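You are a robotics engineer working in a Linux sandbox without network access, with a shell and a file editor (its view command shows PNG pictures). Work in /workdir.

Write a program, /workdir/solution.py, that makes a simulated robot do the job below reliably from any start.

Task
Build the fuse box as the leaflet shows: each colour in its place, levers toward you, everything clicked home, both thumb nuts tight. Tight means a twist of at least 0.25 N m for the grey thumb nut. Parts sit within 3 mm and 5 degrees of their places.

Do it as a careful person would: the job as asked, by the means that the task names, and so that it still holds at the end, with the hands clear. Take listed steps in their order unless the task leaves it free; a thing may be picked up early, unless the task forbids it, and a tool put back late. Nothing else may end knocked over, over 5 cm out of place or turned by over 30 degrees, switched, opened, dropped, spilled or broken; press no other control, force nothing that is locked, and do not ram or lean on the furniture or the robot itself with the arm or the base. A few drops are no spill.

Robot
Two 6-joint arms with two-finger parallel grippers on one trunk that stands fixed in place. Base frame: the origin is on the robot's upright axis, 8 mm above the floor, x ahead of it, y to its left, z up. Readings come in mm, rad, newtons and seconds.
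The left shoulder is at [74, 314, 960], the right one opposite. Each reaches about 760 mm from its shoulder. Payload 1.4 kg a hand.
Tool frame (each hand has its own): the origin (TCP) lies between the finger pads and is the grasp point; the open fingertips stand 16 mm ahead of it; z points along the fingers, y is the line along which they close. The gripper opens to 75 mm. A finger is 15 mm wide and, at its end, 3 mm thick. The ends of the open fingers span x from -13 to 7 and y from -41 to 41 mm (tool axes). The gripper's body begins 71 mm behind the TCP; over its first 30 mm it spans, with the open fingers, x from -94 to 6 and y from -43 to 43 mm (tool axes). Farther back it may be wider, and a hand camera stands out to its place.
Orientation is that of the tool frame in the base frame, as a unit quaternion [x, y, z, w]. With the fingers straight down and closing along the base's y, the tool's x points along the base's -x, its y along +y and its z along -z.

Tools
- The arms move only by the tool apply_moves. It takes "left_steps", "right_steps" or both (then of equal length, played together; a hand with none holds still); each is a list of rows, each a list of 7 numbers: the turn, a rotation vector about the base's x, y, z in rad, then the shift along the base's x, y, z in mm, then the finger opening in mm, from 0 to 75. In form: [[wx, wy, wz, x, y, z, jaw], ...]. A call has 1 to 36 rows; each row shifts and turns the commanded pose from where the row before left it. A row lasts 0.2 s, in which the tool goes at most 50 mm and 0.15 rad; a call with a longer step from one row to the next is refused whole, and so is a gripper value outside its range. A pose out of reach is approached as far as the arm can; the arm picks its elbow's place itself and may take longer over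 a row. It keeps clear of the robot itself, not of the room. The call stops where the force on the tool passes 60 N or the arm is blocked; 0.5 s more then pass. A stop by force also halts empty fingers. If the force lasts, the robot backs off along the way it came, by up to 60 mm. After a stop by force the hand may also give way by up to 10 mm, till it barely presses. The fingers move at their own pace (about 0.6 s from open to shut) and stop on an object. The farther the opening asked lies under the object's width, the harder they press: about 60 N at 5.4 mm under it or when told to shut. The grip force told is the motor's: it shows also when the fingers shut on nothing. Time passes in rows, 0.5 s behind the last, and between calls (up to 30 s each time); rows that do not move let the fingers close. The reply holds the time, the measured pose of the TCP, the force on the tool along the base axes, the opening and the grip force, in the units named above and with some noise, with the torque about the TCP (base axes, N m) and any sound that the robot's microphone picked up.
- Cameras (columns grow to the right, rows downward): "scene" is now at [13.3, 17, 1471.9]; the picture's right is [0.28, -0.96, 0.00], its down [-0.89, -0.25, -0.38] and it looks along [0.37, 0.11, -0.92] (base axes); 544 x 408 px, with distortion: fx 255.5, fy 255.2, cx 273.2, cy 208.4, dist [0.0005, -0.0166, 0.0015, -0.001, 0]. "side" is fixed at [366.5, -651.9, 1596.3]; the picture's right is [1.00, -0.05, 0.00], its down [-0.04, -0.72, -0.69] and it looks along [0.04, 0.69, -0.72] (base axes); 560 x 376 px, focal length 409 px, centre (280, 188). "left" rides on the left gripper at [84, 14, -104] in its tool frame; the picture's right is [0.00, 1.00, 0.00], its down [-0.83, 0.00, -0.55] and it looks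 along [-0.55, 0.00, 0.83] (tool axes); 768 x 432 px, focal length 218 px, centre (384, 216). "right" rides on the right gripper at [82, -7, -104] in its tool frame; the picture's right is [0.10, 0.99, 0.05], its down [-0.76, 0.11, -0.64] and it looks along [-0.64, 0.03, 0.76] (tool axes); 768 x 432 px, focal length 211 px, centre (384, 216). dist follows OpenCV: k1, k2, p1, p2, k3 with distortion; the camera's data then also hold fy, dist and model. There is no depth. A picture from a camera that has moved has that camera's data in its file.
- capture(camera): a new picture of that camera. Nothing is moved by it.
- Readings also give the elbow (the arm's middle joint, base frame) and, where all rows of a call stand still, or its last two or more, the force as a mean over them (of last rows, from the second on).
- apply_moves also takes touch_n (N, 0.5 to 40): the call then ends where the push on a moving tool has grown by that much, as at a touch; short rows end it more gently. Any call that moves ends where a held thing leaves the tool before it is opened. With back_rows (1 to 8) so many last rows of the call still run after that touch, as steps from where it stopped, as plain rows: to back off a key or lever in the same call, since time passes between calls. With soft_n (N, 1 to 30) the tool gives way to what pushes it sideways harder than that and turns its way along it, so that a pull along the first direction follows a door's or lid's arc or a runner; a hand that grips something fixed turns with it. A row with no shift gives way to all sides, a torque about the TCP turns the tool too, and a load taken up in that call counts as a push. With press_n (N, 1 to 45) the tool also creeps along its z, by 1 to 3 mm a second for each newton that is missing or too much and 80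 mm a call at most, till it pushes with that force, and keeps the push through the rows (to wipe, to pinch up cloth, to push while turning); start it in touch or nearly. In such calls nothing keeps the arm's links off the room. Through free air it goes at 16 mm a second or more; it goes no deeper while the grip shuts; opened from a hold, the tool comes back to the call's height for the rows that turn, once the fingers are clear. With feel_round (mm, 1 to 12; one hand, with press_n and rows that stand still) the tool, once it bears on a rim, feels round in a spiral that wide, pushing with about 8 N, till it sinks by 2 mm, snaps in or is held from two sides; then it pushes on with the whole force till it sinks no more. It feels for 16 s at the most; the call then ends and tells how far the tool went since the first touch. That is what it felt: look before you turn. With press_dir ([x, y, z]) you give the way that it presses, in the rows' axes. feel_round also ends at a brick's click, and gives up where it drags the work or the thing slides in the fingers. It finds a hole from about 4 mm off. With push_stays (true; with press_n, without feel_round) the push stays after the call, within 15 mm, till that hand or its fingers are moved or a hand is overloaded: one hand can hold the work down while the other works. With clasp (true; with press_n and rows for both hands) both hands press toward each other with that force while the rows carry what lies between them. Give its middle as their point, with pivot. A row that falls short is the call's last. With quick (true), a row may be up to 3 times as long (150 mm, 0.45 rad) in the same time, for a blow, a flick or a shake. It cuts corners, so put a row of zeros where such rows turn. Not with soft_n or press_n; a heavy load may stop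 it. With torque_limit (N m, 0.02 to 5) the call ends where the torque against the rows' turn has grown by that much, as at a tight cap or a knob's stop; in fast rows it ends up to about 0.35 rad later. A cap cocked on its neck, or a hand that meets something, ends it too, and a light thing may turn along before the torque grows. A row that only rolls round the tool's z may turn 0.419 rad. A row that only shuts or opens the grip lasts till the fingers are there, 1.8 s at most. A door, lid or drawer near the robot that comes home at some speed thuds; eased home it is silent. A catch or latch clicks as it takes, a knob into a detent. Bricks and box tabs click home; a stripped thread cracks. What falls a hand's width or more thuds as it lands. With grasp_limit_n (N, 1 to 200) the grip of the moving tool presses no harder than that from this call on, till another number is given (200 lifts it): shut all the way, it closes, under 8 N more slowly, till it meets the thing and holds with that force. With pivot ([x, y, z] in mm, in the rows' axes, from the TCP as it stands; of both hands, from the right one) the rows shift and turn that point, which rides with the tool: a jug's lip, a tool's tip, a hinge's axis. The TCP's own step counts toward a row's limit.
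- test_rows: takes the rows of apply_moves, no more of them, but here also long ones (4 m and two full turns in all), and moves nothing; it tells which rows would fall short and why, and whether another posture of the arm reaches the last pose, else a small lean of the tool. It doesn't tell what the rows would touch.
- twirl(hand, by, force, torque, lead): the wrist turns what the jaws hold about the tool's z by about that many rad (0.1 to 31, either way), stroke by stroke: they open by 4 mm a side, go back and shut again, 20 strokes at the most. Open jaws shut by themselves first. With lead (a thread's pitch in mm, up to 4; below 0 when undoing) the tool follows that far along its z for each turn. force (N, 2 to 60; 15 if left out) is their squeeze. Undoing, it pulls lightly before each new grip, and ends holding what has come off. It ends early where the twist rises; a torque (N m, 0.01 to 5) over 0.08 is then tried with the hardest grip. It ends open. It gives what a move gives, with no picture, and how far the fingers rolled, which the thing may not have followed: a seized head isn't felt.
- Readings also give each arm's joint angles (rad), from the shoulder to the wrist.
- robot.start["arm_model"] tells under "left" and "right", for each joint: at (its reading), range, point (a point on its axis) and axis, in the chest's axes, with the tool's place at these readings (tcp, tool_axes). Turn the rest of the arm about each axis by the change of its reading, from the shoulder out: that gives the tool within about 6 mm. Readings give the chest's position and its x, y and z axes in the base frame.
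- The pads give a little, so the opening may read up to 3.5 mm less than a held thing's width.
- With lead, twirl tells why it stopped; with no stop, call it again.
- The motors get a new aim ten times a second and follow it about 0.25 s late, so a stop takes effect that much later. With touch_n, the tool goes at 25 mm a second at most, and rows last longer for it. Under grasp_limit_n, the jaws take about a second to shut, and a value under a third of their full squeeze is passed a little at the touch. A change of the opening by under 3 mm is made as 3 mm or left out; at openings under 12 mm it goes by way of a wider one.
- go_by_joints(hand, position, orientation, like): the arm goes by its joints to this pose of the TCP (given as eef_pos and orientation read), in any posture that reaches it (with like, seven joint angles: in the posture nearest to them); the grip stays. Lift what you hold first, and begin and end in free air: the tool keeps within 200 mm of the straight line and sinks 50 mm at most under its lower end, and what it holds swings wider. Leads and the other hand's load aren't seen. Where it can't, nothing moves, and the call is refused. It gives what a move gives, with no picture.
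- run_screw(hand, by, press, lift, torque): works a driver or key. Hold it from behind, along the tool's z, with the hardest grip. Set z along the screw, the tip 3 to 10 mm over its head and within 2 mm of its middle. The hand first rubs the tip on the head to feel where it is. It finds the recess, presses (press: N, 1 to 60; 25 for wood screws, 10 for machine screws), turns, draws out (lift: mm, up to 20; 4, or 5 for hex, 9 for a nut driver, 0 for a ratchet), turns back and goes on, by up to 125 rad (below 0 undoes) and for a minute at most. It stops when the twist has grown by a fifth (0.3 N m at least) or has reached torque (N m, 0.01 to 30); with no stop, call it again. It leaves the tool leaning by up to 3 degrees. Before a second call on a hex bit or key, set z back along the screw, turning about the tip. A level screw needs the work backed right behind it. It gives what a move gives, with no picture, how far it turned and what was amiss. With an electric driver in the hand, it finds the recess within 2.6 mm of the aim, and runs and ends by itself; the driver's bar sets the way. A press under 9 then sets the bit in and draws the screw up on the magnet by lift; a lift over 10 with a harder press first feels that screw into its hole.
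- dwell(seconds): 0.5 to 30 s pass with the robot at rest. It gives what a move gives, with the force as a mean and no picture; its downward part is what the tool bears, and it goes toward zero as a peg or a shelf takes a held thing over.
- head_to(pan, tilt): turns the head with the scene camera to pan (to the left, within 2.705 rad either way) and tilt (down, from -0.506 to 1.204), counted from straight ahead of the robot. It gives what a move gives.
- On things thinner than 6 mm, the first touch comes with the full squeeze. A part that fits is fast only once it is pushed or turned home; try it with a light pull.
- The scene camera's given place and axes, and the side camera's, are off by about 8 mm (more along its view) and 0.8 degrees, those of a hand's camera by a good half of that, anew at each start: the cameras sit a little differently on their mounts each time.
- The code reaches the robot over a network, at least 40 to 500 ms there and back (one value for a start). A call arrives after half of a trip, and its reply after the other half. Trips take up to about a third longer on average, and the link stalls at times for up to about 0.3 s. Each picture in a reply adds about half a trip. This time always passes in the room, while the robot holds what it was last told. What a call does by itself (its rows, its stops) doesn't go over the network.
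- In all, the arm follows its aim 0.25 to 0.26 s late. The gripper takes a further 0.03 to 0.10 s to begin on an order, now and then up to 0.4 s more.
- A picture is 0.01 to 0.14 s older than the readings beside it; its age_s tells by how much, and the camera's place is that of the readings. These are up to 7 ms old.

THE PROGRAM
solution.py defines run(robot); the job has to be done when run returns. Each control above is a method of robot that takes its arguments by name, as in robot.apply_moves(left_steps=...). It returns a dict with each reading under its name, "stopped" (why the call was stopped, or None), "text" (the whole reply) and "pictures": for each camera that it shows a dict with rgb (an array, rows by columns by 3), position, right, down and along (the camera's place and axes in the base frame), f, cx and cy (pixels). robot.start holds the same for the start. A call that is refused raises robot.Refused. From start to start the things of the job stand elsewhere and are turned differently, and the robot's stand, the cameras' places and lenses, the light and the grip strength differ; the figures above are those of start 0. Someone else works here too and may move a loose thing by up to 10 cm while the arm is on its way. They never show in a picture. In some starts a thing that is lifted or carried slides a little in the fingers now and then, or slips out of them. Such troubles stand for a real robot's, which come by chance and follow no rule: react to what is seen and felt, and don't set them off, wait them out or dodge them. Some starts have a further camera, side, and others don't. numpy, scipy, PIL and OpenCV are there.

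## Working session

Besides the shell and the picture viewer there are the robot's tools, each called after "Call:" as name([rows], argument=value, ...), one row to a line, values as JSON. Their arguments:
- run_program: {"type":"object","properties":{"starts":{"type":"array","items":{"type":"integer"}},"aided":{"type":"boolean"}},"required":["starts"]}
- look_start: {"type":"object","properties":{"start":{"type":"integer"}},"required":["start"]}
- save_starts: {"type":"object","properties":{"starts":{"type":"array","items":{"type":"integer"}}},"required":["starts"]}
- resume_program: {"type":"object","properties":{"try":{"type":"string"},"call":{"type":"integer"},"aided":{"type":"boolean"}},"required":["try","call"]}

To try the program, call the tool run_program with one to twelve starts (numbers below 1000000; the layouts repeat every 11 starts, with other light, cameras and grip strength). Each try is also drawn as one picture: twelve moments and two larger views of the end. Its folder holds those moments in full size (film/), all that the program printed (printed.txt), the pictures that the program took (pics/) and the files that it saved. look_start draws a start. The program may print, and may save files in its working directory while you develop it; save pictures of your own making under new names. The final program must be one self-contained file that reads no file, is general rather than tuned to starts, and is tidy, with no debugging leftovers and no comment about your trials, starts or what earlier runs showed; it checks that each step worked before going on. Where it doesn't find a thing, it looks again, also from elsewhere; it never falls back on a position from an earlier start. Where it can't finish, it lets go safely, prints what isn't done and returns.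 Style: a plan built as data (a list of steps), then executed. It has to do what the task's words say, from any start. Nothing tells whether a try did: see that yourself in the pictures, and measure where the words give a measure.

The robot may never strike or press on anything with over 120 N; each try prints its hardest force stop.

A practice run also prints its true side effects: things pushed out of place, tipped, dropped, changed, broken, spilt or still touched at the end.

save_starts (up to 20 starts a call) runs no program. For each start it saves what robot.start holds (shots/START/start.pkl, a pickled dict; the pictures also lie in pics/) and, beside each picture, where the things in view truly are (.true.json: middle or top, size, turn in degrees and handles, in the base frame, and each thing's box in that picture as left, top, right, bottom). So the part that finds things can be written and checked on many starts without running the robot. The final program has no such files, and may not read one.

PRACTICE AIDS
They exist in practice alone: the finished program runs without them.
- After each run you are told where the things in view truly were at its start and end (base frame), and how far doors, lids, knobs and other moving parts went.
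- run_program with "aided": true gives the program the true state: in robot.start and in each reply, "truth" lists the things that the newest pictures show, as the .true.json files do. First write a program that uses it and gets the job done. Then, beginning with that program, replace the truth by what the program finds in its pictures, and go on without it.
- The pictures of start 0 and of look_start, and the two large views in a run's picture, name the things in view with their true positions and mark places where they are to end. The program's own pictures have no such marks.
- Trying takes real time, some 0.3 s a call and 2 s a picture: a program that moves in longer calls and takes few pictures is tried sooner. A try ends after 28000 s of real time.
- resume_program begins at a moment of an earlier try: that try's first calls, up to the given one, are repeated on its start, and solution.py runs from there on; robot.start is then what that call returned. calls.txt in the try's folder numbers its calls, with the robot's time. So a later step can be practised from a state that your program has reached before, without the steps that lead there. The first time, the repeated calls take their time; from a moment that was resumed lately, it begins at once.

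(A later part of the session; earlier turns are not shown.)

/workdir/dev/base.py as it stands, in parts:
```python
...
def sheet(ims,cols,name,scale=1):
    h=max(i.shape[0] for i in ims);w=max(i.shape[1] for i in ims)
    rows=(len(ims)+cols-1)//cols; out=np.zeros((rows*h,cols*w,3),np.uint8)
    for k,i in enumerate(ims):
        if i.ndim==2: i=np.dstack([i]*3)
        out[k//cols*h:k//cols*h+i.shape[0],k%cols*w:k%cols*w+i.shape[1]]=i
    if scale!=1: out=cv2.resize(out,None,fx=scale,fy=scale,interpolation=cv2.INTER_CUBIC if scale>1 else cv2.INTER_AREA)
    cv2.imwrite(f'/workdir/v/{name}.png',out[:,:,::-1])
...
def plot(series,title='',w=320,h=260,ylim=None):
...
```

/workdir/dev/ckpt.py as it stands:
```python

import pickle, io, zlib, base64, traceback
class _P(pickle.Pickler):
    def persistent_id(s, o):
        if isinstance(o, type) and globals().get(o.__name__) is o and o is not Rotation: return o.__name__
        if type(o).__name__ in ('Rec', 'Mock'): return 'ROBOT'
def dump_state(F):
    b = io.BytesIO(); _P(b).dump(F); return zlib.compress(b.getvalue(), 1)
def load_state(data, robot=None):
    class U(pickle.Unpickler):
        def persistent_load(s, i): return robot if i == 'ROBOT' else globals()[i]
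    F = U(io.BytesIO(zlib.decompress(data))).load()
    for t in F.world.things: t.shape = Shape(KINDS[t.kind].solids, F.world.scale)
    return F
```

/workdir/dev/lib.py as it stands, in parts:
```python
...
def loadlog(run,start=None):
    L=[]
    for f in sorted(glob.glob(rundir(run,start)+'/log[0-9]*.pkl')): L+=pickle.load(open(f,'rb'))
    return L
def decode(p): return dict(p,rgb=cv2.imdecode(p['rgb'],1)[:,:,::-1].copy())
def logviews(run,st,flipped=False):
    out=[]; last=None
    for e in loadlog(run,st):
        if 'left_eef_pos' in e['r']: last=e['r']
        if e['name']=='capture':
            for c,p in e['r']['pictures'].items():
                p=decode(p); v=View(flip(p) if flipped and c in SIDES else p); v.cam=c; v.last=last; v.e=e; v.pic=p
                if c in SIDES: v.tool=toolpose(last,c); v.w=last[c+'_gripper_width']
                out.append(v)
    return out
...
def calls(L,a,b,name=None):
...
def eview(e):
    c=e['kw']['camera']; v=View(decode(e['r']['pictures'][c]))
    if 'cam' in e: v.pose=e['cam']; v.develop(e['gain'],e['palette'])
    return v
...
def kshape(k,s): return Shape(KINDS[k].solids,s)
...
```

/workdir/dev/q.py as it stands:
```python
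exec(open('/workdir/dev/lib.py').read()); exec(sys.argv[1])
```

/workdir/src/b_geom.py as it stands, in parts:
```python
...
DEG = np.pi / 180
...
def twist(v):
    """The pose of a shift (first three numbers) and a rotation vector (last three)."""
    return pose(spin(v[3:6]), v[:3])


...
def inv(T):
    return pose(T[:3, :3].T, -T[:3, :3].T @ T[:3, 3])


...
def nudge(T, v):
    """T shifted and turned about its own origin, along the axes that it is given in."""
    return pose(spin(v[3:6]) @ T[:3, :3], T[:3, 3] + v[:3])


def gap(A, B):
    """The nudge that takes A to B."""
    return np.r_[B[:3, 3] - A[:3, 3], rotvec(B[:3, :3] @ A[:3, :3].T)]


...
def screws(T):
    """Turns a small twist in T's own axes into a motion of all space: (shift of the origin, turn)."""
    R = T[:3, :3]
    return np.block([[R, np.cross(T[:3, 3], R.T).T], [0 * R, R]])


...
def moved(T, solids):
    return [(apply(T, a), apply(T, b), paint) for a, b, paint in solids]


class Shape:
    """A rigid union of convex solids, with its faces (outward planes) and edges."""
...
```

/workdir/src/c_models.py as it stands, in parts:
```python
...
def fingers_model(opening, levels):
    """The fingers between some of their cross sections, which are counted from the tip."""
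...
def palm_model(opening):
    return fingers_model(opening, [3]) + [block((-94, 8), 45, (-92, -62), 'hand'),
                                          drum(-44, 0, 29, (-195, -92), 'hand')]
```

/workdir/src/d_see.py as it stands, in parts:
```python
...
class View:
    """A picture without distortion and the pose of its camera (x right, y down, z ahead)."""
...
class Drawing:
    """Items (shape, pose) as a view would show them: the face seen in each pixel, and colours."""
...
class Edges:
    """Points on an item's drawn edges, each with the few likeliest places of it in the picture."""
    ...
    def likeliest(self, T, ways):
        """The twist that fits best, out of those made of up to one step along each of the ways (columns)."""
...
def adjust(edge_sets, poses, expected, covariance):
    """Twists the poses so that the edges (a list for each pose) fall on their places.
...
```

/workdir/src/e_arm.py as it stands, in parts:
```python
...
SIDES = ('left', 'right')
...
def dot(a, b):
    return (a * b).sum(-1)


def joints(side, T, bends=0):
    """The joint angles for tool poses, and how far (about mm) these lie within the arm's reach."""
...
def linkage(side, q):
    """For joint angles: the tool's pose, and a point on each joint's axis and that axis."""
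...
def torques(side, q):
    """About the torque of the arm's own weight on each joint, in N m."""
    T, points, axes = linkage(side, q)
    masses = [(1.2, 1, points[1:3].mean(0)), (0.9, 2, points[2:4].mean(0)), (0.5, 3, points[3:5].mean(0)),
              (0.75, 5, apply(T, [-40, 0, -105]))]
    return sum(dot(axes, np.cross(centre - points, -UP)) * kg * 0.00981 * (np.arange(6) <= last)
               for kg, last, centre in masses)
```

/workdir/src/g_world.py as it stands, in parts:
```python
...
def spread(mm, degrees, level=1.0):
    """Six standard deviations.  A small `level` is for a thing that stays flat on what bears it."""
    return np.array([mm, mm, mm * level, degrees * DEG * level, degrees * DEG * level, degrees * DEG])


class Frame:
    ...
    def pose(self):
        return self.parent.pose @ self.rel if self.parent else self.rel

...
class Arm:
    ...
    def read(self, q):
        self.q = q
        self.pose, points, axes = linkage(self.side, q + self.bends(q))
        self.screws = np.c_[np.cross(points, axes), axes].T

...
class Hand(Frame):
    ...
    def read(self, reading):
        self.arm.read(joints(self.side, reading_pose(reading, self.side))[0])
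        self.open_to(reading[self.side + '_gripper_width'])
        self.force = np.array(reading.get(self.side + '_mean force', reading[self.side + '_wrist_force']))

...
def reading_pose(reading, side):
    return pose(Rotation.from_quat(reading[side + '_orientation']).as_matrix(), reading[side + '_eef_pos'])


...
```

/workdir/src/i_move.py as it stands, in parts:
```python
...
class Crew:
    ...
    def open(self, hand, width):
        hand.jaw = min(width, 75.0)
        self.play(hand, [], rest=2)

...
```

View /workdir/v/a.png

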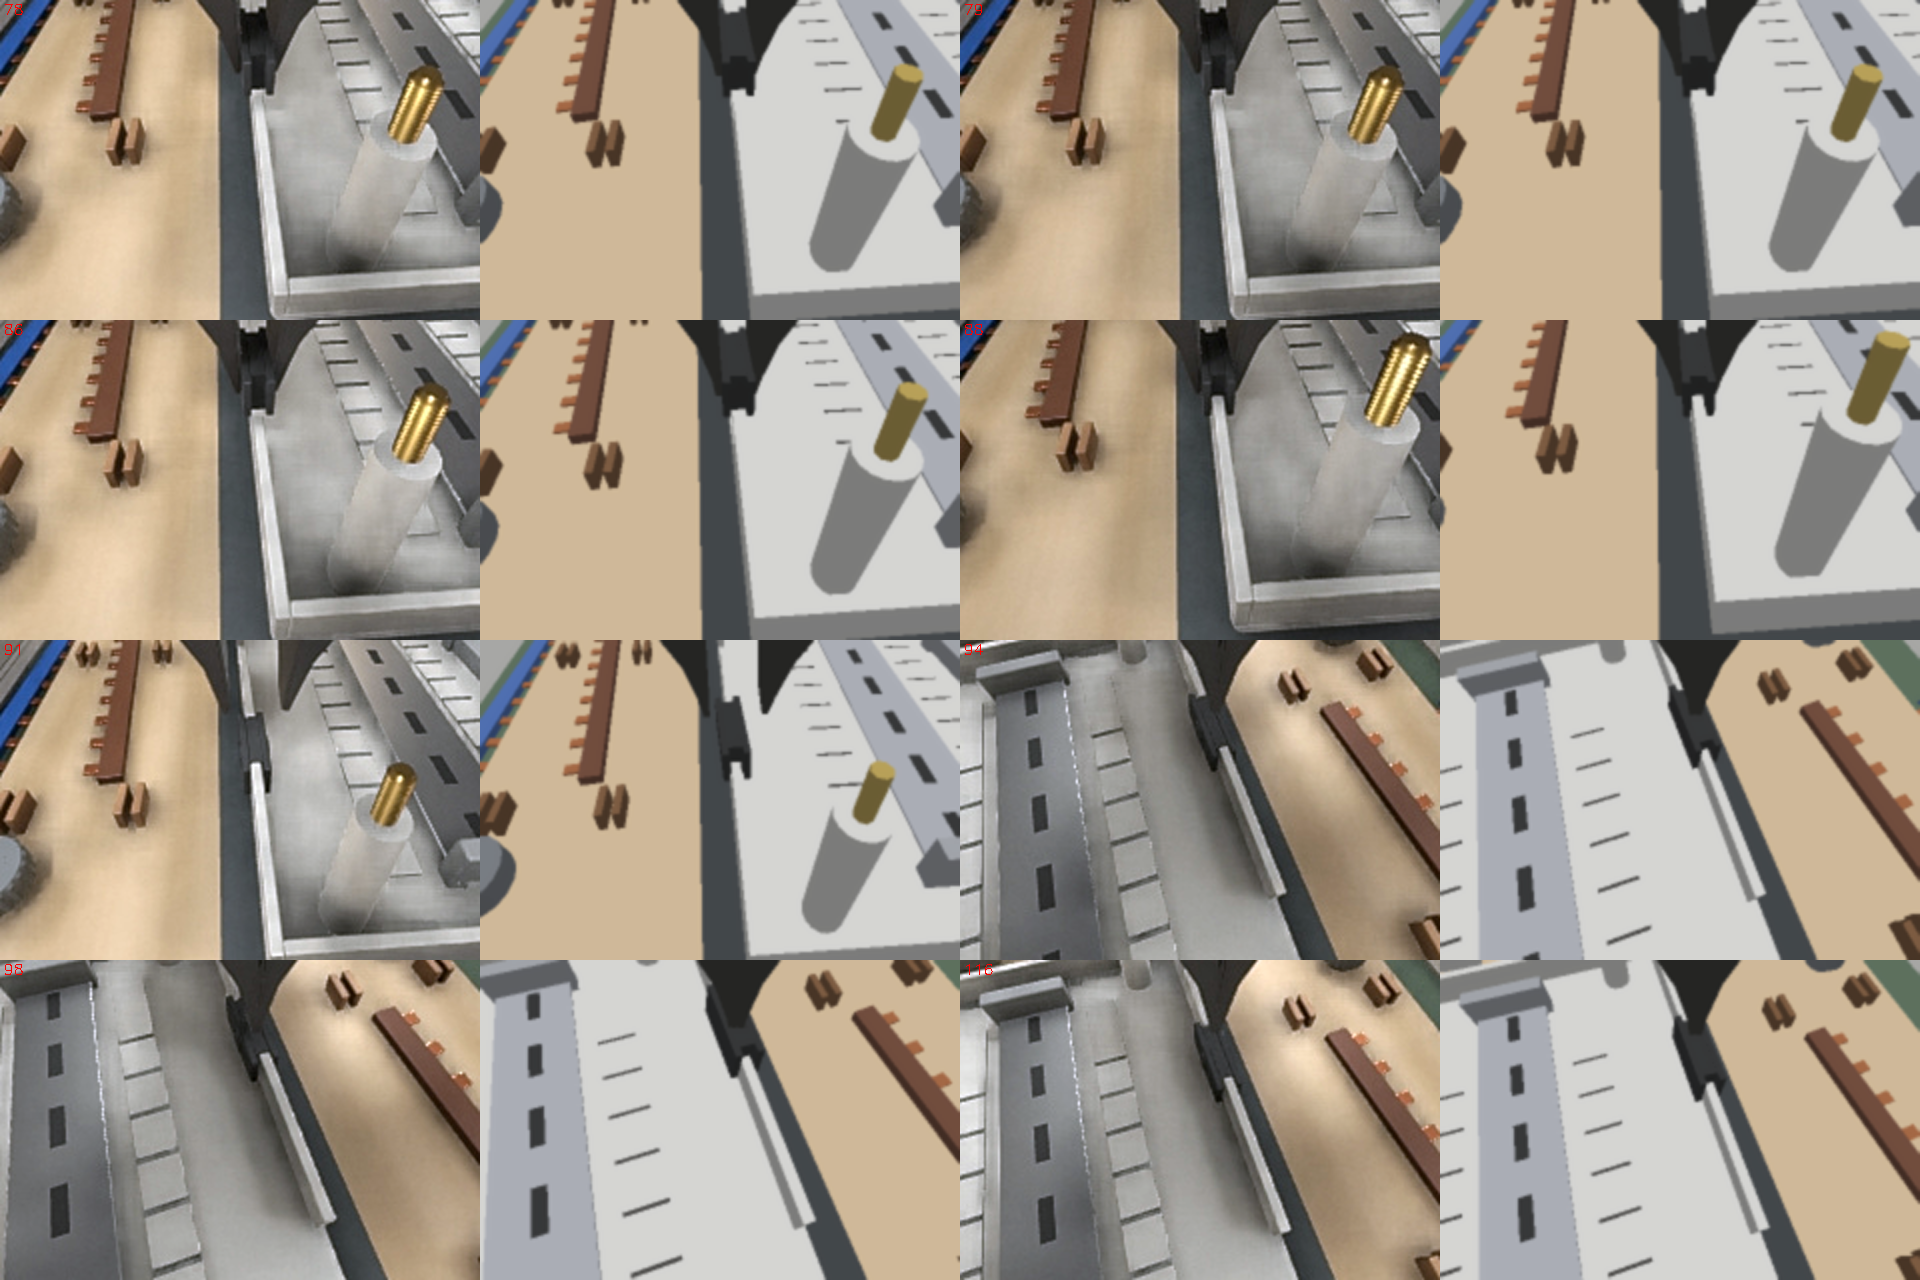

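```bash
cd /workdir && ./q "
L=loadlog(11,9); moves([e for e in L if 88<e['n']<130],'grommet',.5); calls(L,152,163); sounds(L[1:])
M=loadlog(11,4); moves([e for e in M if 82<e['n']<300],'grommet',.5); sounds(M[1:])
show(L,[86,88,160,116],win=(324,110,444,230),s=4,cols=4)" | cut -c1-350
```

```text
91 [460.0, -110.0, 749.0] -40.0 0 [741.0, 757.0]
91 [546.0, 269.0, 756.0] 101.0 0 [748.0, 765.0]
116 [547.0, 267.0, 756.0] 101.0 0 [748.0, 765.0]
129 [462.0, -109.0, 755.0] -41.0 3 [746.0, 763.0]
152 cap l  | grommet [41.4, 77.7, 32.8] [-0.2, 0.2, -179.9] 62 0.38 base 0.52
153 l 2 [0.0, -0.0, -8.8]  -> [563.6, 186.4, 786.7] F [-8, 2, 0] w 10.3 
154 cap l  | grommet [41.3, 77.9, 24.8] [-0.3, 0.1, -179.8] 64 0.38 base 0.52
155 l 2 [0.0, -0.6, -0.5]  -> [564.2, 185.3, 786.8] F [-5, 1, 0] w 10.3 
156 cap l  | grommet [41.9, 78.6, 24.4] [-0.3, 0.1, -179.7] 64 0.38 base 0.48
157 l 2 [-0.5, -0.3, -0.3]  -> [563.7, 184.8, 786.1] F [3, 0, 0] w 10.3 
158 cap l  | grommet [41.5, 78.2, 23.7] [-0.3, -0.1, -179.7] 62 0.37 base 0.51
159 l 5 [0.0, -0.0, -10.7]  -> [563.1, 185.3, 781.8] F [5, 0, 12] w 10.3 
160 cap l  | grommet [41.4, 77.9, 21.0] [-0.2, -0.1, -179.6] 61 0.34 base 0.49
161 l 2 [0.0, 0.0, 0.0]  -> [562.4, 185.6, 781.6] F [3, -1, 1] w 19.4 
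162 l 5 [0.0, -0.0, 35.0]  -> [563.0, 183.6, 807.7] F [0, 0, -2] w 19.4 
163 cap l  base 0.54
[(215, 'heard: snap'), (246, 'heard: snap'), (271, 'heard: snap'), (304, 'heard: snap'), (461, 'heard: snap')]
83 [471.0, -320.0, 762.0] 45.0 0 [754.0, 770.0]
83 [583.0, 77.0, 801.0] -83.0 0 [793.0, 810.0]
86 [583.0, 75.0, 789.0] -83.0 1 [780.0, 797.0]
92 [584.0, 76.0, 789.0] -83.0 2 [781.0, 798.0]
94 [584.0, 76.0, 787.0] -83.0 1 [778.0, 795.0]
97 [574.0, 76.0, 767.0] -82.0 90 [761.0, 773.0]
145 [472.0, -320.0, 770.0] 46.0 0 [762.0, 779.0]
147 [360.0, -210.0, 762.0] 8.0 2 [753.0, 770.0]
152 [361.0, -211.0, 753.0] 8.0 0 [745.0, 762.0]
163 [360.0, -211.0, 763.0] 8.0 0 [755.0, 771.0]
165 [360.0, -211.0, 761.0] -173.0 1 [752.0, 769.0]
170 [362.0, -209.0, 753.0] -172.0 0 [745.0, 762.0]
181 [362.0, -208.0, 763.0] -172.0 0 [755.0, 772.0]
183 [361.0, -212.0, 762.0] 8.0 1 [754.0, 771.0]
188 [361.0, -210.0, 753.0] 8.0 0 [745.0, 762.0]
198 [360.0, -210.0, 763.0] 8.0 0 [754.0, 771.0]
257 [575.0, 76.0, 767.0] -83.0 90 [761.0, 773.0]
[(253, 'heard: snap'), (284, 'heard: snap'), (345, 'heard: snap'), (416, 'heard: snap'), (574, 'heard: snap')]
```

View /workdir/v/a.png

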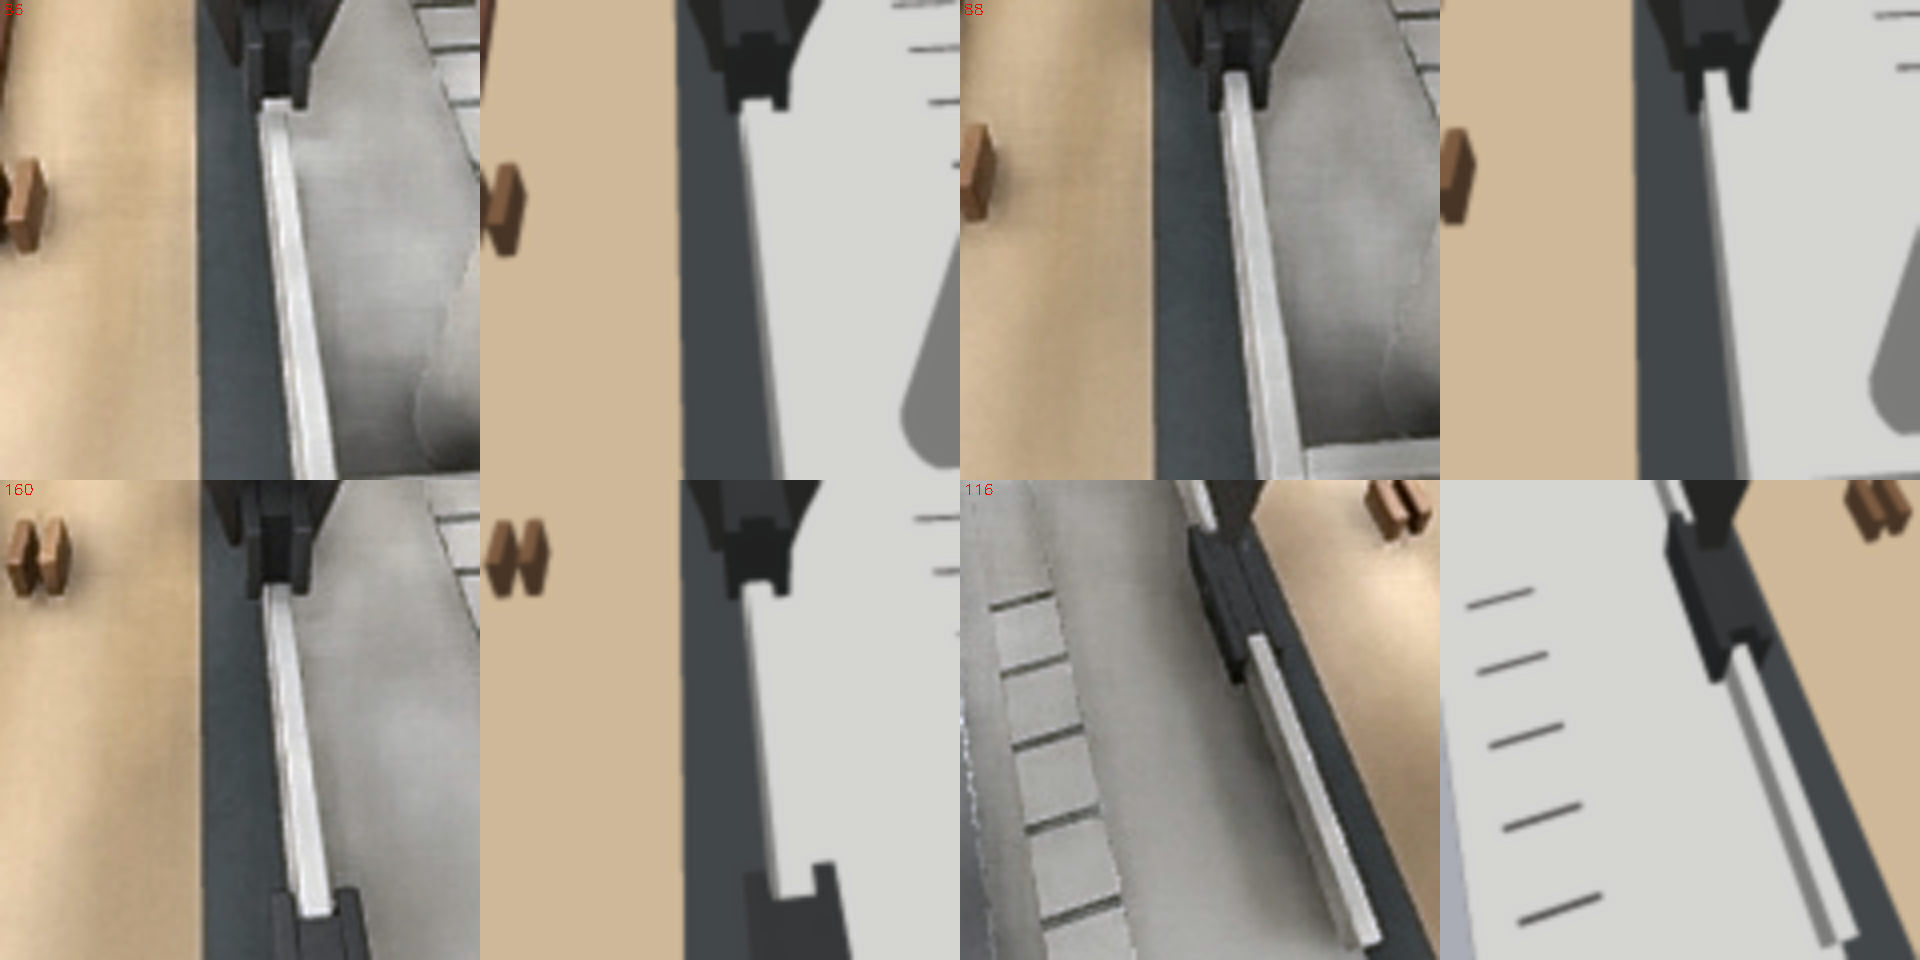

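```bash
cd /workdir && ./q "
M=loadlog(11,4); moves(M,'earth',.9); calls(M,321,349); calls(M,526,545)" | cut -c1-130 | tail -62
```

```text
237 [483.0, -196.0, 769.0] 83.0 0 [761.0, 776.0]
239 [455.0, 18.0, 796.0] 98.0 1 [787.0, 804.0]
243 [455.0, 14.0, 793.0] 97.0 1 [784.0, 801.0]
246 [455.0, 14.0, 790.0] 97.0 2 [781.0, 799.0]
249 [454.0, 16.0, 789.0] 98.0 1 [780.0, 797.0]
251 [454.0, 16.0, 781.0] 98.0 1 [773.0, 789.0]
257 [454.0, 16.0, 780.0] 98.0 0 [773.0, 787.0]
342 [454.0, 17.0, 780.0] 98.0 0 [773.0, 787.0]
349 [454.0, 18.0, 780.0] 98.0 0 [773.0, 787.0]
401 [454.0, 21.0, 780.0] 98.0 0 [773.0, 787.0]
410 [454.0, 22.0, 780.0] 98.0 0 [773.0, 787.0]
421 [454.0, 25.0, 780.0] 98.0 0 [773.0, 787.0]
563 [454.0, 29.0, 780.0] 98.0 0 [773.0, 787.0]
321 cap r  | blue [-15.4, -10.3, 77.9] [-1.1, -0.9, -1.1] 266 0.39 base 0.46
322 r 2 [-4.0, 7.3, 6.9]  -> [499.0, 54.1, 915.4] F [-1, -1, -2] w 41.4 
323 r 2 [3.0, 2.1, -1.6]  -> [501.5, 55.6, 915.3] F [-2, -2, 0] w 41.4 
324 r 2 [-1.7, -0.7, -1.6]  -> [500.6, 55.8, 913.1] F [-2, -2, 0] w 41.4 
325 r 2 [1.6, 0.6, 0.4]  -> [502.0, 56.4, 912.9] F [4, 3, -2] w 41.4 
326 r 2 [0.3, 0.0, 0.6]  -> [502.3, 55.7, 912.9] F [2, 2, 0] w 41.4 
327 r 2 [0.0, 0.6, 0.6]  -> [502.1, 56.2, 912.4] F [6, 3, 0] w 41.4 
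328 r 2 [-2.3, -1.3, 1.0]  -> [499.6, 54.7, 913.0] F [6, 4, -1] w 41.4 
329 r 2 [-0.0, 0.1, 0.5]  -> [500.3, 55.8, 916.1] F [-6, -3, -2] w 41.4 
330 r 9 [0.7, 0.4, -73.7]  -> [500.6, 55.6, 839.8] F [6, 3, -1] w 41.4 
331 cap r  | blue [-25.1, -7.9, 14.3] [0.6, 0.2, 0.6] 220 0.45 base 0.26
332 r 2 [6.3, 9.4, -0.1]  -> [505.4, 62.7, 841.1] F [-7, -5, 0] w 41.4 
333 r 2 [2.1, 3.0, -1.2]  -> [506.7, 64.2, 839.8] F [-5, -5, 0] w 41.4 
334 r 2 [0.9, 1.6, 0.0]  -> [507.9, 64.0, 837.6] F [4, 0, 0] w 41.4 
335 r 2 [-0.2, 1.8, 2.0]  -> [508.2, 64.4, 838.1] F [-2, -4, -2] w 41.4 
336 r 2 [-0.4, 1.4, 1.5]  -> [508.3, 64.1, 839.0] F [6, 1, 0] w 41.4 
337 r 2 [-0.5, 1.7, 0.7]  -> [508.7, 65.9, 841.3] F [10, 3, 1] w 41.4 
338 r 2 [-0.6, 0.1, -1.0]  -> [508.6, 65.9, 840.5] F [-2, -3, 0] w 41.4 
339 cap r  | blue [-34.4, -0.2, 13.7] [-0.1, -0.3, -0.2] 173 0.56 base 0.47
340 cap r  | blue [-34.4, -0.1, 13.5] [-0.1, -0.3, -0.2] 172 0.56 base 0.47
341 r 4 [0.0, 0.0, -7.5]  -> [508.0, 65.2, 833.8] F [10, 0, 5] w 41.4 
342 cap r  | blue [-34.4, -0.2, 7.5] [0.0, -0.2, -0.3] 159 0.56 base 0.48
343 r 4 [0.0, 0.0, -4.0]  -> [507.6, 64.8, 832.9] F [9, -1, 7] w 41.4 
344 r 4 [0.0, 0.0, -4.0]  -> [507.8, 65.2, 831.6] F [7, -3, 11] w 41.4 
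345 r 4 [0.0, 0.0, -4.0]  -> [507.6, 64.5, 830.0] F [6, -4, 14] w 41.4 heard: snap
346 r 4 [-0.0, -0.0, 7.4]  -> [507.8, 65.3, 831.8] F [-2, -7, 2] w 41.4 
347 r 2 [0.0, 0.0, 0.0]  -> [507.2, 74.2, 832.9] F [-7, -6, 1] w 50.4 
348 r 4 [-0.2, -0.1, 27.0]  -> [507.8, 75.5, 860.7] F [-4, -2, 0] w 50.4 
349 cap r  base 0.47
526 cap r  | strip [2.1, -44.8, 77.6] [0.8, -0.1, 0.5] 270 0.53 base 0.31
527 r 2 [-0.9, 1.8, -0.3]  -> [466.7, 31.7, 862.4] F [-4, -3, 0] w 14.1 
528 r 2 [0.0, 0.0, -8.0]  -> [465.8, 31.2, 855.0] F [2, 1, 1] w 14.1 
529 cap r  | strip [1.0, -46.2, 69.5] [-0.2, 0.1, 0.0] 269 0.50 base 0.26
530 r 2 [0.1, 0.7, -0.2]  -> [466.8, 32.0, 854.9] F [-3, -2, -1] w 14.1 
531 cap r  | strip [0.4, -45.1, 69.8] [-0.0, 0.2, 0.0] 270 0.46 base 0.28
532 r 2 [-0.6, 0.2, -0.5]  -> [466.8, 32.0, 854.9] F [-4, -3, 0] w 14.1 
533 r 2 [-0.5, 0.1, -0.3]  -> [464.9, 33.0, 852.7] F [4, 2, 0] w 14.1 
534 r 2 [0.7, -0.5, 1.1]  -> [466.7, 33.3, 854.8] F [-2, -1, 2] w 14.1 
535 r 2 [-0.4, -0.7, -0.2]  -> [465.6, 31.5, 853.0] F [3, 2, -1] w 14.1 
536 r 2 [0.3, 0.5, 0.9]  -> [466.1, 31.7, 853.4] F [4, 2, 0] w 14.1 
537 r 2 [-0.1, 0.3, 0.7]  -> [466.8, 32.2, 854.1] F [-2, 0, -1] w 14.1 
538 r 2 [-0.5, 0.0, 0.2]  -> [466.3, 31.9, 854.2] F [3, 1, -1] w 14.1 
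539 cap r  | strip [-1.0, -46.5, 69.0] [-0.1, 0.3, 0.1] 268 0.51 base 0.33
540 r 3 [0.0, 0.0, -4.8]  -> [465.9, 32.2, 852.3] F [1, 1, 1] w 14.1 
541 cap r  | strip [-1.2, -46.4, 66.9] [0.1, 0.3, 0.1] 269 0.51 base 0.31
542 r 4 [0.0, 0.0, -4.0]  -> [465.3, 33.1, 851.1] F [1, -1, 6] w 14.1 
543 r 4 [0.0, 0.0, -4.0]  -> [464.8, 33.7, 850.6] F [1, -3, 10] w 14.1 
544 r 4 [0.0, 0.0, -4.0]  -> [464.9, 35.1, 849.2] F [3, -3, 14] w 14.1 
545 r 4 [0.0, 0.0, -4.0]  -> [464.6, 34.8, 848.6] F [0, -5, 15] w 14.1 
```

```bash
cd /workdir && cat > /tmp/t.py <<'E'
ims=[]
for st in (4,9):
  L=loadlog(11,st); aim={h:reading_pose(L[0]['r'],h) for h in SIDES}; X={h:[] for h in SIDES}
  for e in L[1:]:
    if e['name']!='apply_moves': continue
    for h in SIDES:
        if h+'_steps' in e['kw']:
            for r in e['kw'][h+'_steps']: aim[h]=nudge(aim[h],np.roll(r[:6],3))
            r=e['r']; q=joints(h,reading_pose(r,h))[0]; T,P,A=linkage(h,q)
            F=np.array(r.get(h+'_mean force',r[h+'_wrist_force'])); M=np.array(r[h+'_ft_torque'])
            X[h].append((joints(h,aim[h])[0]-q, dot(A,np.cross(T[:3,3]-P,F)+M)))
  for h in SIDES:
    Z=np.array(X[h]); out=[]
    for j in range(6):
        k,c=np.polyfit(Z[:,1,j],Z[:,0,j]/DEG,1); out.append(f'{k:.3f} {c:.2f} ({np.std(Z[:,0,j]/DEG-k*Z[:,1,j]):.2f})')
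        if h=='left': ims.append(plot([(Z[:,1,j],Z[:,0,j]/DEG)],f'J{j+1}'))
    print(st,h,out)
sheet(ims,6,'a')
M=loadlog(11,4); calls([e for e in M if e['name']=='capture'],318,340,'sixteen')
for e in M:
    if 'things' in e and 300<e['n']<345: print(e['n'],fmt(inv(e['things'][0][1])@e['things'][1][1]),fmt(e['things'][0][1]),round(e['things'][0][3],2),round(e['things'][1][3],2))
E
./q "$(cat /tmp/t.py)" | sed 's/\[436, 22., 788\] y-65 t0 \[754, 822\]//; s/\[55., 24., 788\] y88 t0 \[754, 822\]//'
```

```text
4 left ['-0.000 -0.03 (0.14)', '-0.000 0.01 (0.37)', '-0.000 0.12 (0.62)', '-0.000 -0.31 (0.70)', '-0.002 0.03 (0.53)', '-0.000 -0.06 (0.22)']
4 right ['-0.000 0.05 (0.15)', '-0.000 0.14 (0.43)', '-0.000 -0.27 (0.80)', '0.000 -0.36 (1.04)', '-0.003 -0.17 (0.79)', '-0.000 0.19 (0.34)']
9 left ['-0.000 0.03 (0.12)', '-0.000 0.24 (0.25)', '-0.000 -0.11 (0.45)', '-0.000 -0.31 (0.93)', '-0.002 -0.03 (0.43)', '-0.000 -0.01 (0.26)']
9 right ['-0.000 -0.06 (0.13)', '-0.000 0.17 (0.27)', '-0.000 -0.29 (0.41)', '-0.000 0.20 (0.45)', '-0.000 -0.03 (0.40)', '0.000 -0.08 (0.28)']
319 cap r  [314, 10, 787] y128 t0 [752, 821]  | blue [-12.6, -200.3, -3.0] [0.0, -0.5, -149.9] 282 0.52 base 0.48
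321 cap r  [502, 38, 868] y-83 t1 [833, 903]  | blue [-15.4, -10.3, 77.9] [-1.1, -0.9, -1.1] 266 0.39 base 0.46
331 cap r  [501, 55, 805] y-81 t1 [770, 840]  | blue [-25.1, -7.9, 14.3] [0.6, 0.2, 0.6] 220 0.45 base 0.26
339 cap r  [509, 59, 804] y-83 t0 [770, 839]  | blue [-34.4, -0.2, 13.7] [-0.1, -0.3, -0.2] 173 0.56 base 0.47
340 cap r  [509, 59, 804] y-83 t0 [770, 839]  | blue [-34.4, -0.1, 13.5] [-0.1, -0.3, -0.2] 172 0.56 base 0.47
302 [0.5, 0.3, 0.1] [-0.2, -0.0, 0.0] [510.5, 9.2, 756.9] [0.0, 0.0, -84.1] 0.54 0.49
307 [0.5, 0.3, 0.1] [-0.2, -0.0, 0.0] [510.5, 9.2, 756.8] [0.0, 0.0, -84.1] 0.59 0.5
310 [0.5, 0.2, 0.1] [-0.2, -0.0, 0.0] [510.4, 9.0, 756.9] [0.0, 0.0, -84.2] 0.6 0.46
312 [0.5, 0.2, 0.1] [-0.2, -0.0, -0.0] [510.5, 9.1, 756.8] [0.0, 0.0, -84.1] 0.55 0.48
314 [0.5, 0.2, 0.1] [-0.2, -0.0, -0.0] [510.4, 9.1, 756.8] [0.0, 0.0, -84.1] 0.59 0.52
319 [0.5, 0.2, 0.1] [-0.2, -0.0, -0.0] [510.4, 9.0, 756.8] [0.0, 0.0, -84.1] 0.63 0.48
321 [-8.4, 1.0, 0.1] [-0.2, -0.0, 0.5] [510.8, 9.7, 757.6] [0.0, 0.0, -84.1] 0.44 0.46
331 [-7.9, 0.5, 0.2] [-0.2, -0.0, 0.2] [510.8, 9.7, 757.7] [0.0, 0.0, -84.1] 0.5 0.26
339 [-7.6, 0.5, 0.2] [-0.2, -0.0, 0.2] [510.8, 9.8, 757.8] [0.0, 0.0, -84.1] 0.4 0.47
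340 [-7.5, 0.5, 0.2] [-0.2, -0.0, 0.2] [510.8, 9.8, 757.9] [0.0, 0.0, -84.1] 0.39 0.47
342 [-7.3, 0.5, 0.2] [-0.2, 0.0, 0.2] [510.8, 9.8, 757.9] [0.0, 0.0, -84.1] 0.4 0.48
```

View /workdir/v/a.png

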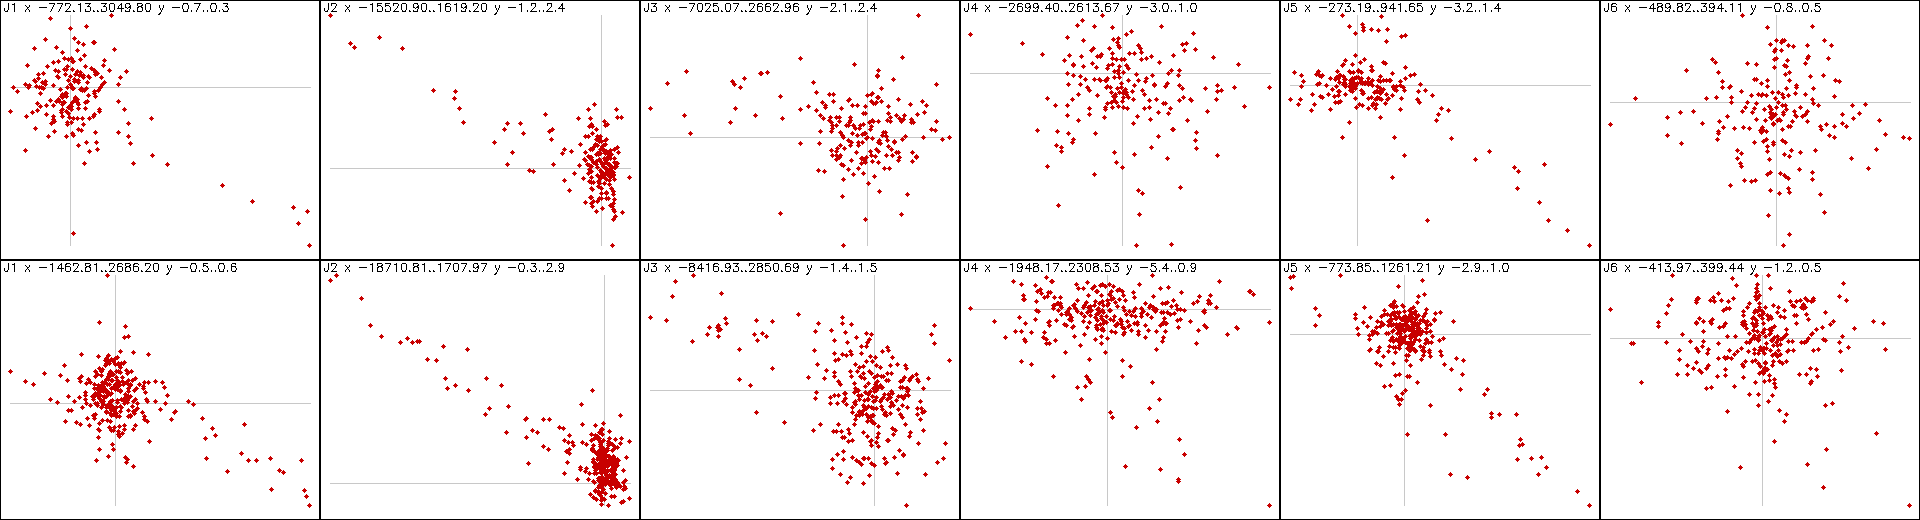

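```bash
cd /workdir && cat > dev/refit.py <<'E'
exec(open('/workdir/dev/lib.py').read())
run,st=int(sys.argv[1]),int(sys.argv[2]); last=int(sys.argv[3]) if len(sys.argv)>3 else 9999
L=loadlog(run,st); out=[]; first=[e for e in L if 'things' in e][0]
mount={h:inv(reading_pose(L[0]['r'],h))@View(decode(L[0]['r']['pictures'][h])).told for h in SIDES}
camrel={}
for e in L:
    if 'things' in e: h=e['kw']['camera']; camrel[h]=inv(e['hands'][h][0])@e['cam']
prev=None
for e in L:
    if e['name']=='apply_moves': prev=e
    if 'things' not in e or e['n']>last: continue
    h=e['kw']['camera']; v=eview(e); K=first['things'][0][1]@inv(e['things'][0][1])
    sol=[]; own=[(Shape(fingers_model(e['hands'][h][1],range(3))+palm_model(e['hands'][h][1])),e['hands'][h][0])]
    for k,T,n,u,hh in e['things']:
        if hh: own.append((kshape(k,e['scale']),T)); continue
        T=K@T
        if k=='base': T=first['things'][1][1]
        elif k!='board' and u<.15: continue
        sol+=moved(T,kshape(k,e['scale']).solids)
    S=Shape(sol); T0=inv(K); q=joints(h,v.told@inv(mount[h]))[0]; _,P,A=linkage(h,q); scr=np.c_[np.cross(P,A),A].T
    def edges(T,reach): return Edges(Drawing(v,[(S,T)]+own),0,reach)
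    T=T0; E=edges(T,22)
    if len(E.points)<100: continue
    T=T@twist(E.likeliest(T,(screws(inv(T))@scr)[:,[0,3,4]]*np.array([.6,3,3])*DEG))
    for reach in (8,4,3):
        Am=screws(inv(T)@v.pose)*spread(4,1.5); x,info,sup=adjust([[edges(T,reach)]],[T],np.zeros(6),Am@Am.T); T=T@twist(x)
    tool=inv(T)@v.pose@inv(camrel[h]); r=prev['r']
    out.append(dict(n=e['n'],h=h,q=q,dq=joints(h,tool)[0]-q,tau=torques(h,q),sup=sup[0],cnt=len(E.points),F=np.array(r[h+'_wrist_force']),held=[k for k,T,n,u,hh in e['things'] if hh==h],cam=inv(T)@v.pose,est=K@v.pose,info=info))
pickle.dump(out,open(f'/workdir/dev/rf{run}_{st}.pkl','wb'))
E
OMP_NUM_THREADS=1 python3 dev/refit.py 11 9 & OMP_NUM_THREADS=1 python3 dev/refit.py 11 4 400; wait; cat > /tmp/t.py <<'E'
ims=[]
for st in (4,9):
  O=pickle.load(open(f'/workdir/dev/rf11_{st}.pkl','rb'))
  for h in SIDES:
    U=[o for o in O if o['h']==h and o['sup']>.3 and abs(o['F'][2])<4 and o['cnt']>500]
    for j in range(6): ims.append(plot([(np.array([o['tau' if j else 'q'][j] for o in U]),np.array([o['dq'][j] for o in U])/DEG)],f'{st}{h[0]} J{j+1}'))
  if st==4:
    for o in O:
        if 305<o['n']<350: print(o['n'],o['h'],(o['dq']/DEG).round(2),o['tau'].round(2),round(o['sup'],2),o['cnt'])
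sheet(ims,6,'a')
E
./q "$(cat /tmp/t.py)"
```

```text
307 left [-2.09 -0.03  0.76 -1.7  -1.63 -4.64] [ 0.    7.44  4.    0.24 -0.01  0.  ] 0.49 1941
310 right [-1.    0.16  0.91  1.58  1.81 -0.44] [ 0.    8.64  3.82 -0.11 -0.12  0.  ] 0.47 2634
312 right [-0.97  0.19  0.91  1.61  1.83 -0.48] [ 0.    8.65  3.8  -0.1  -0.12  0.  ] 0.47 2607
314 right [-1.03  0.2   0.81  1.74  1.84 -0.48] [ 0.    8.73  3.67 -0.1  -0.12  0.  ] 0.48 2439
319 right [-1.1   0.31  0.77  1.65  1.83 -0.46] [ 0.    8.76  3.71 -0.11 -0.11  0.  ] 0.47 2258
321 right [-1.33 -5.84 13.44 -4.38  2.31  0.34] [ 0.   10.79  4.27  0.18  0.14 -0.  ] 0.48 1720
331 right [-0.87 -0.49  2.34  0.91  2.28 -0.05] [ 0.   10.71  4.39  0.21  0.15 -0.  ] 0.48 2000
339 right [-1.59 -2.62  6.86 -1.16  2.06 -0.24] [ 0.   11.05  4.41  0.2   0.15 -0.  ] 0.43 2103
340 right [-1.59 -2.66  6.94 -1.22  2.04 -0.25] [ 0.   11.05  4.41  0.2   0.15 -0.  ] 0.43 2099
342 right [-1.54 -2.12  5.67 -0.61  2.02 -0.34] [ 0.   11.02  4.41  0.2   0.15 -0.  ] 0.42 2118
349 right [-1.57 -3.7   9.08 -2.34  1.81 -0.47] [ 0.   11.06  4.43  0.23  0.16 -0.  ] 0.36 1921
```

View /workdir/v/a.png

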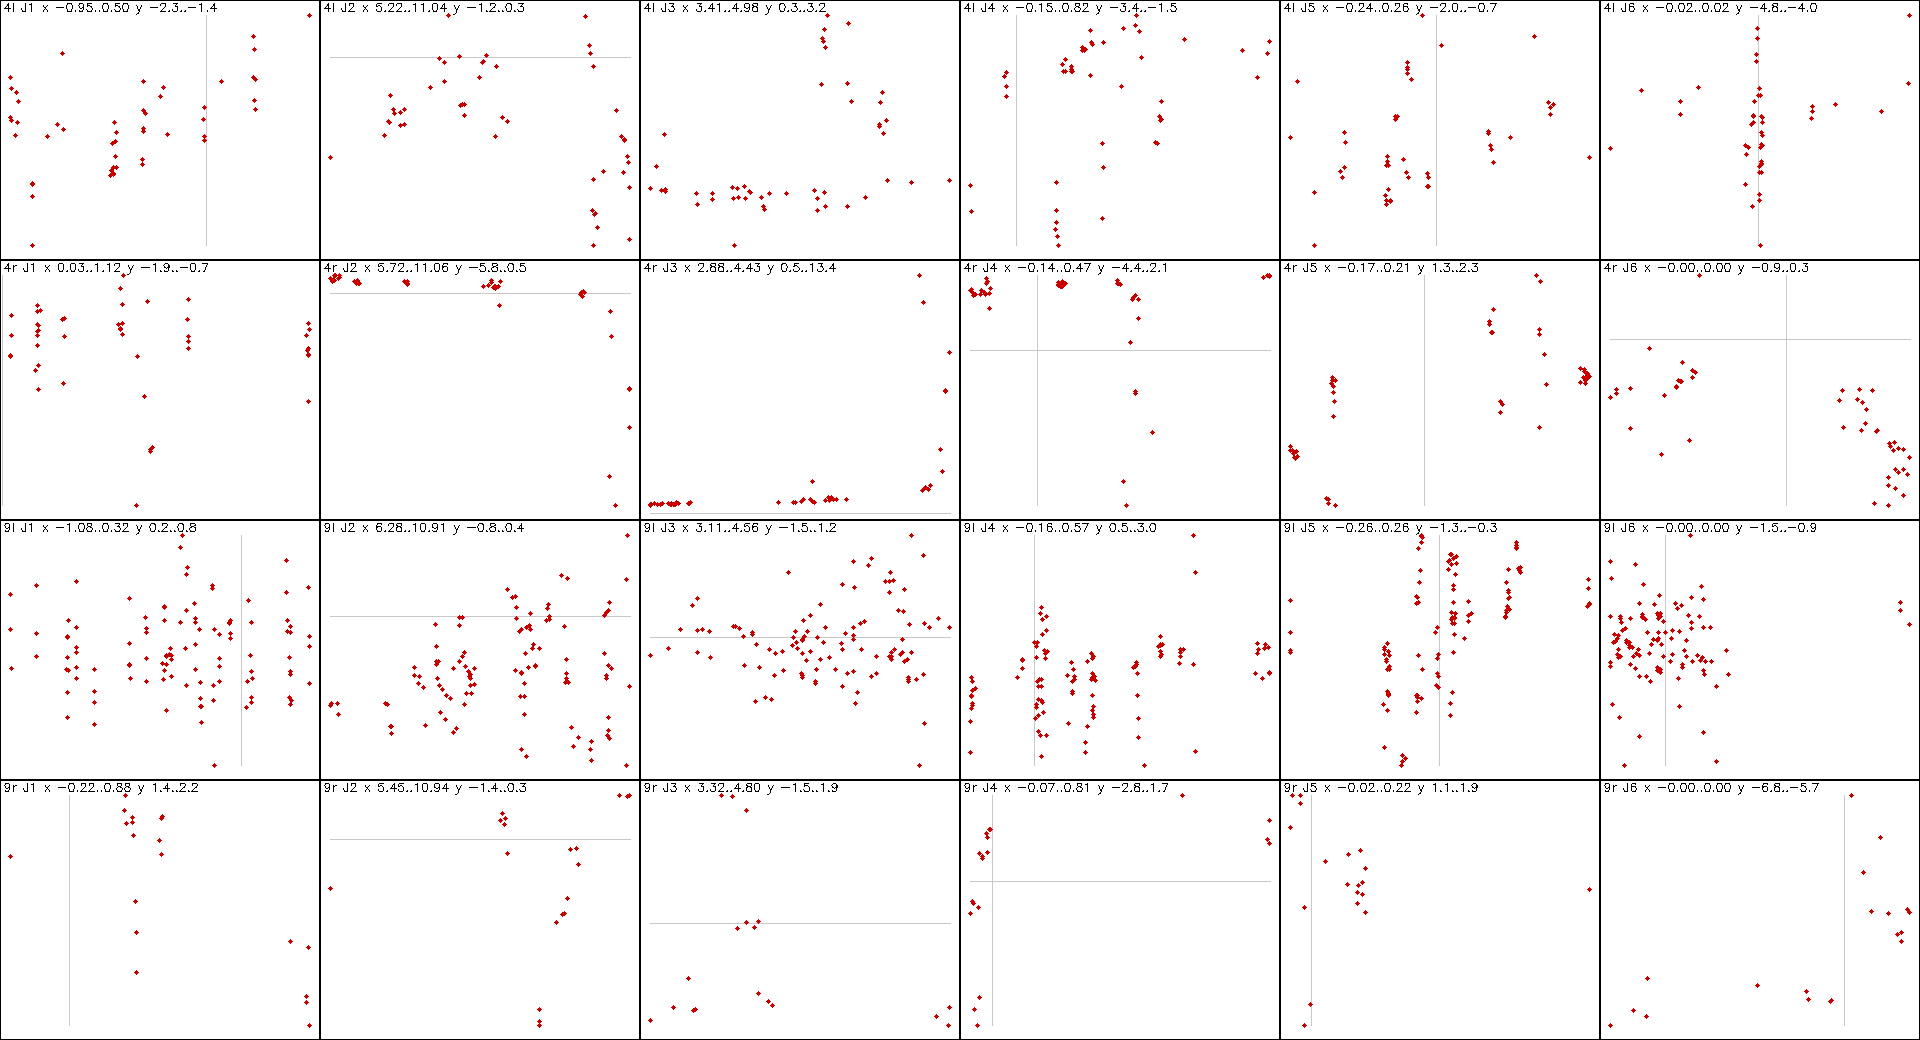

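```bash
cd /workdir && cat > /tmp/t.py <<'E'
M=loadlog(11,4); D={e['n']:e for e in M}; O={o['n']:o for o in pickle.load(open(f'/workdir/dev/rf11_4.pkl','rb'))}
F=ck(11,4,319); H=F.world.hands['right']; H.rel=np.eye(4); print(H.arm.errors/DEG)
first=[e for e in M if 'things' in e][0]; K=first['things'][0][1]@inv(F.world.board.pose)
for n in (310,319,321,331,339,342,349,384):
    r=D[n-1]['r']; H.read(r); v=eview(D[n])
    print(n,np.delete(r['right_joint angles'],2),H.arm.q,joints('right',reading_pose(r,'right'))[1].round(1))
    print('   read',r['right_eef_pos'],'from pic',(v.told@inv(H.mount))[:3,3],'fk',linkage('right',H.arm.q)[0][:3,3],'refit-pred',gap(K@H.pose,O[n]['cam']@inv(H.camera.rel))*[1,1,1,57,57,57], 'age',D[n]['r']['pictures']['right'].get('age_s'))
E
./q "$(cat /tmp/t.py)"
```

```text
[-1.223 -0.43   0.296  2.215  1.68  -0.342  0.     0.024  0.114  0.321  0.408  0.   ]
310 [ 1.115  0.744  1.436  1.042  1.777 -1.082] [ 1.115  0.743  1.437  1.041  1.778 -1.083] 74.1
   read [298.7, 22.9, 836.9] from pic [298.671  23.172 837.044] fk [298.7  22.9 836.9] refit-pred [ 0.101  0.591 -0.09  -0.037 -0.24   0.124] age 0.036
319 [ 1.105  0.789  1.457  0.974  1.766 -1.093] [ 1.105  0.789  1.458  0.974  1.767 -1.094] 84.1
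   read [301.7, 23.5, 812.3] from pic [301.736  23.392 812.094] fk [301.7  23.5 812.3] refit-pred [ 0.704 -0.343 -0.914 -0.172 -0.237 -0.087] age 0.027
321 [0.517 1.155 0.421 1.419 1.304 1.981] [0.515 1.155 0.422 1.418 1.304 1.98 ] 2.1
   read [503.7, 46.5, 906.2] from pic [504.007  46.631 905.88 ] fk [503.7  46.5 906.2] refit-pred [-4.218 -7.539 -5.315 -0.659  0.221 -1.084] age 0.046
331 [0.529 1.094 0.815 1.065 1.292 1.976] [0.529 1.094 0.815 1.066 1.291 1.977] 12.3
   read [500.6, 55.6, 839.8] from pic [500.704  55.547 839.878] fk [500.6  55.6 839.8] refit-pred [-0.976 -0.672 -1.565 -0.334 -0.377 -0.147] age 0.04
339 [0.539 1.206 0.59  1.183 1.297 1.995] [0.539 1.202 0.597 1.178 1.296 1.996] 8.2
   read [508.6, 65.9, 840.5] from pic [508.633  66.039 840.615] fk [508.6  65.9 840.5] refit-pred [-1.283 -7.931 -2.856 -0.34   0.049 -0.69 ] age 0.018
342 [0.539 1.192 0.644 1.141 1.295 1.998] [0.539 1.198 0.632 1.15  1.297 1.996] 9.5
   read [508.0, 65.2, 833.8] from pic [508.071  65.024 833.562] fk [508.   65.2 833.8] refit-pred [-0.794 -7.259 -2.143 -0.092 -0.147 -0.706] age 0.033
349 [0.548 1.199 0.539 1.21  1.271 2.   ] [0.548 1.197 0.543 1.208 1.271 1.998] 5.9
   read [507.8, 75.5, 860.7] from pic [508.076  75.335 860.769] fk [507.8  75.5 860.7] refit-pred [-2.425 -8.136 -3.035 -0.038  0.123 -0.56 ] age 0.033
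384 [0.487 1.122 0.476 1.401 1.299 1.95 ] [0.487 1.128 0.465 1.408 1.299 1.95 ] 3.3
   read [508.7, 32.7, 908.7] from pic [508.857  32.345 908.687] fk [508.7  32.7 908.7] refit-pred [ -3.165 -10.289  -4.488   0.102   0.168  -0.688] age 0.041
```

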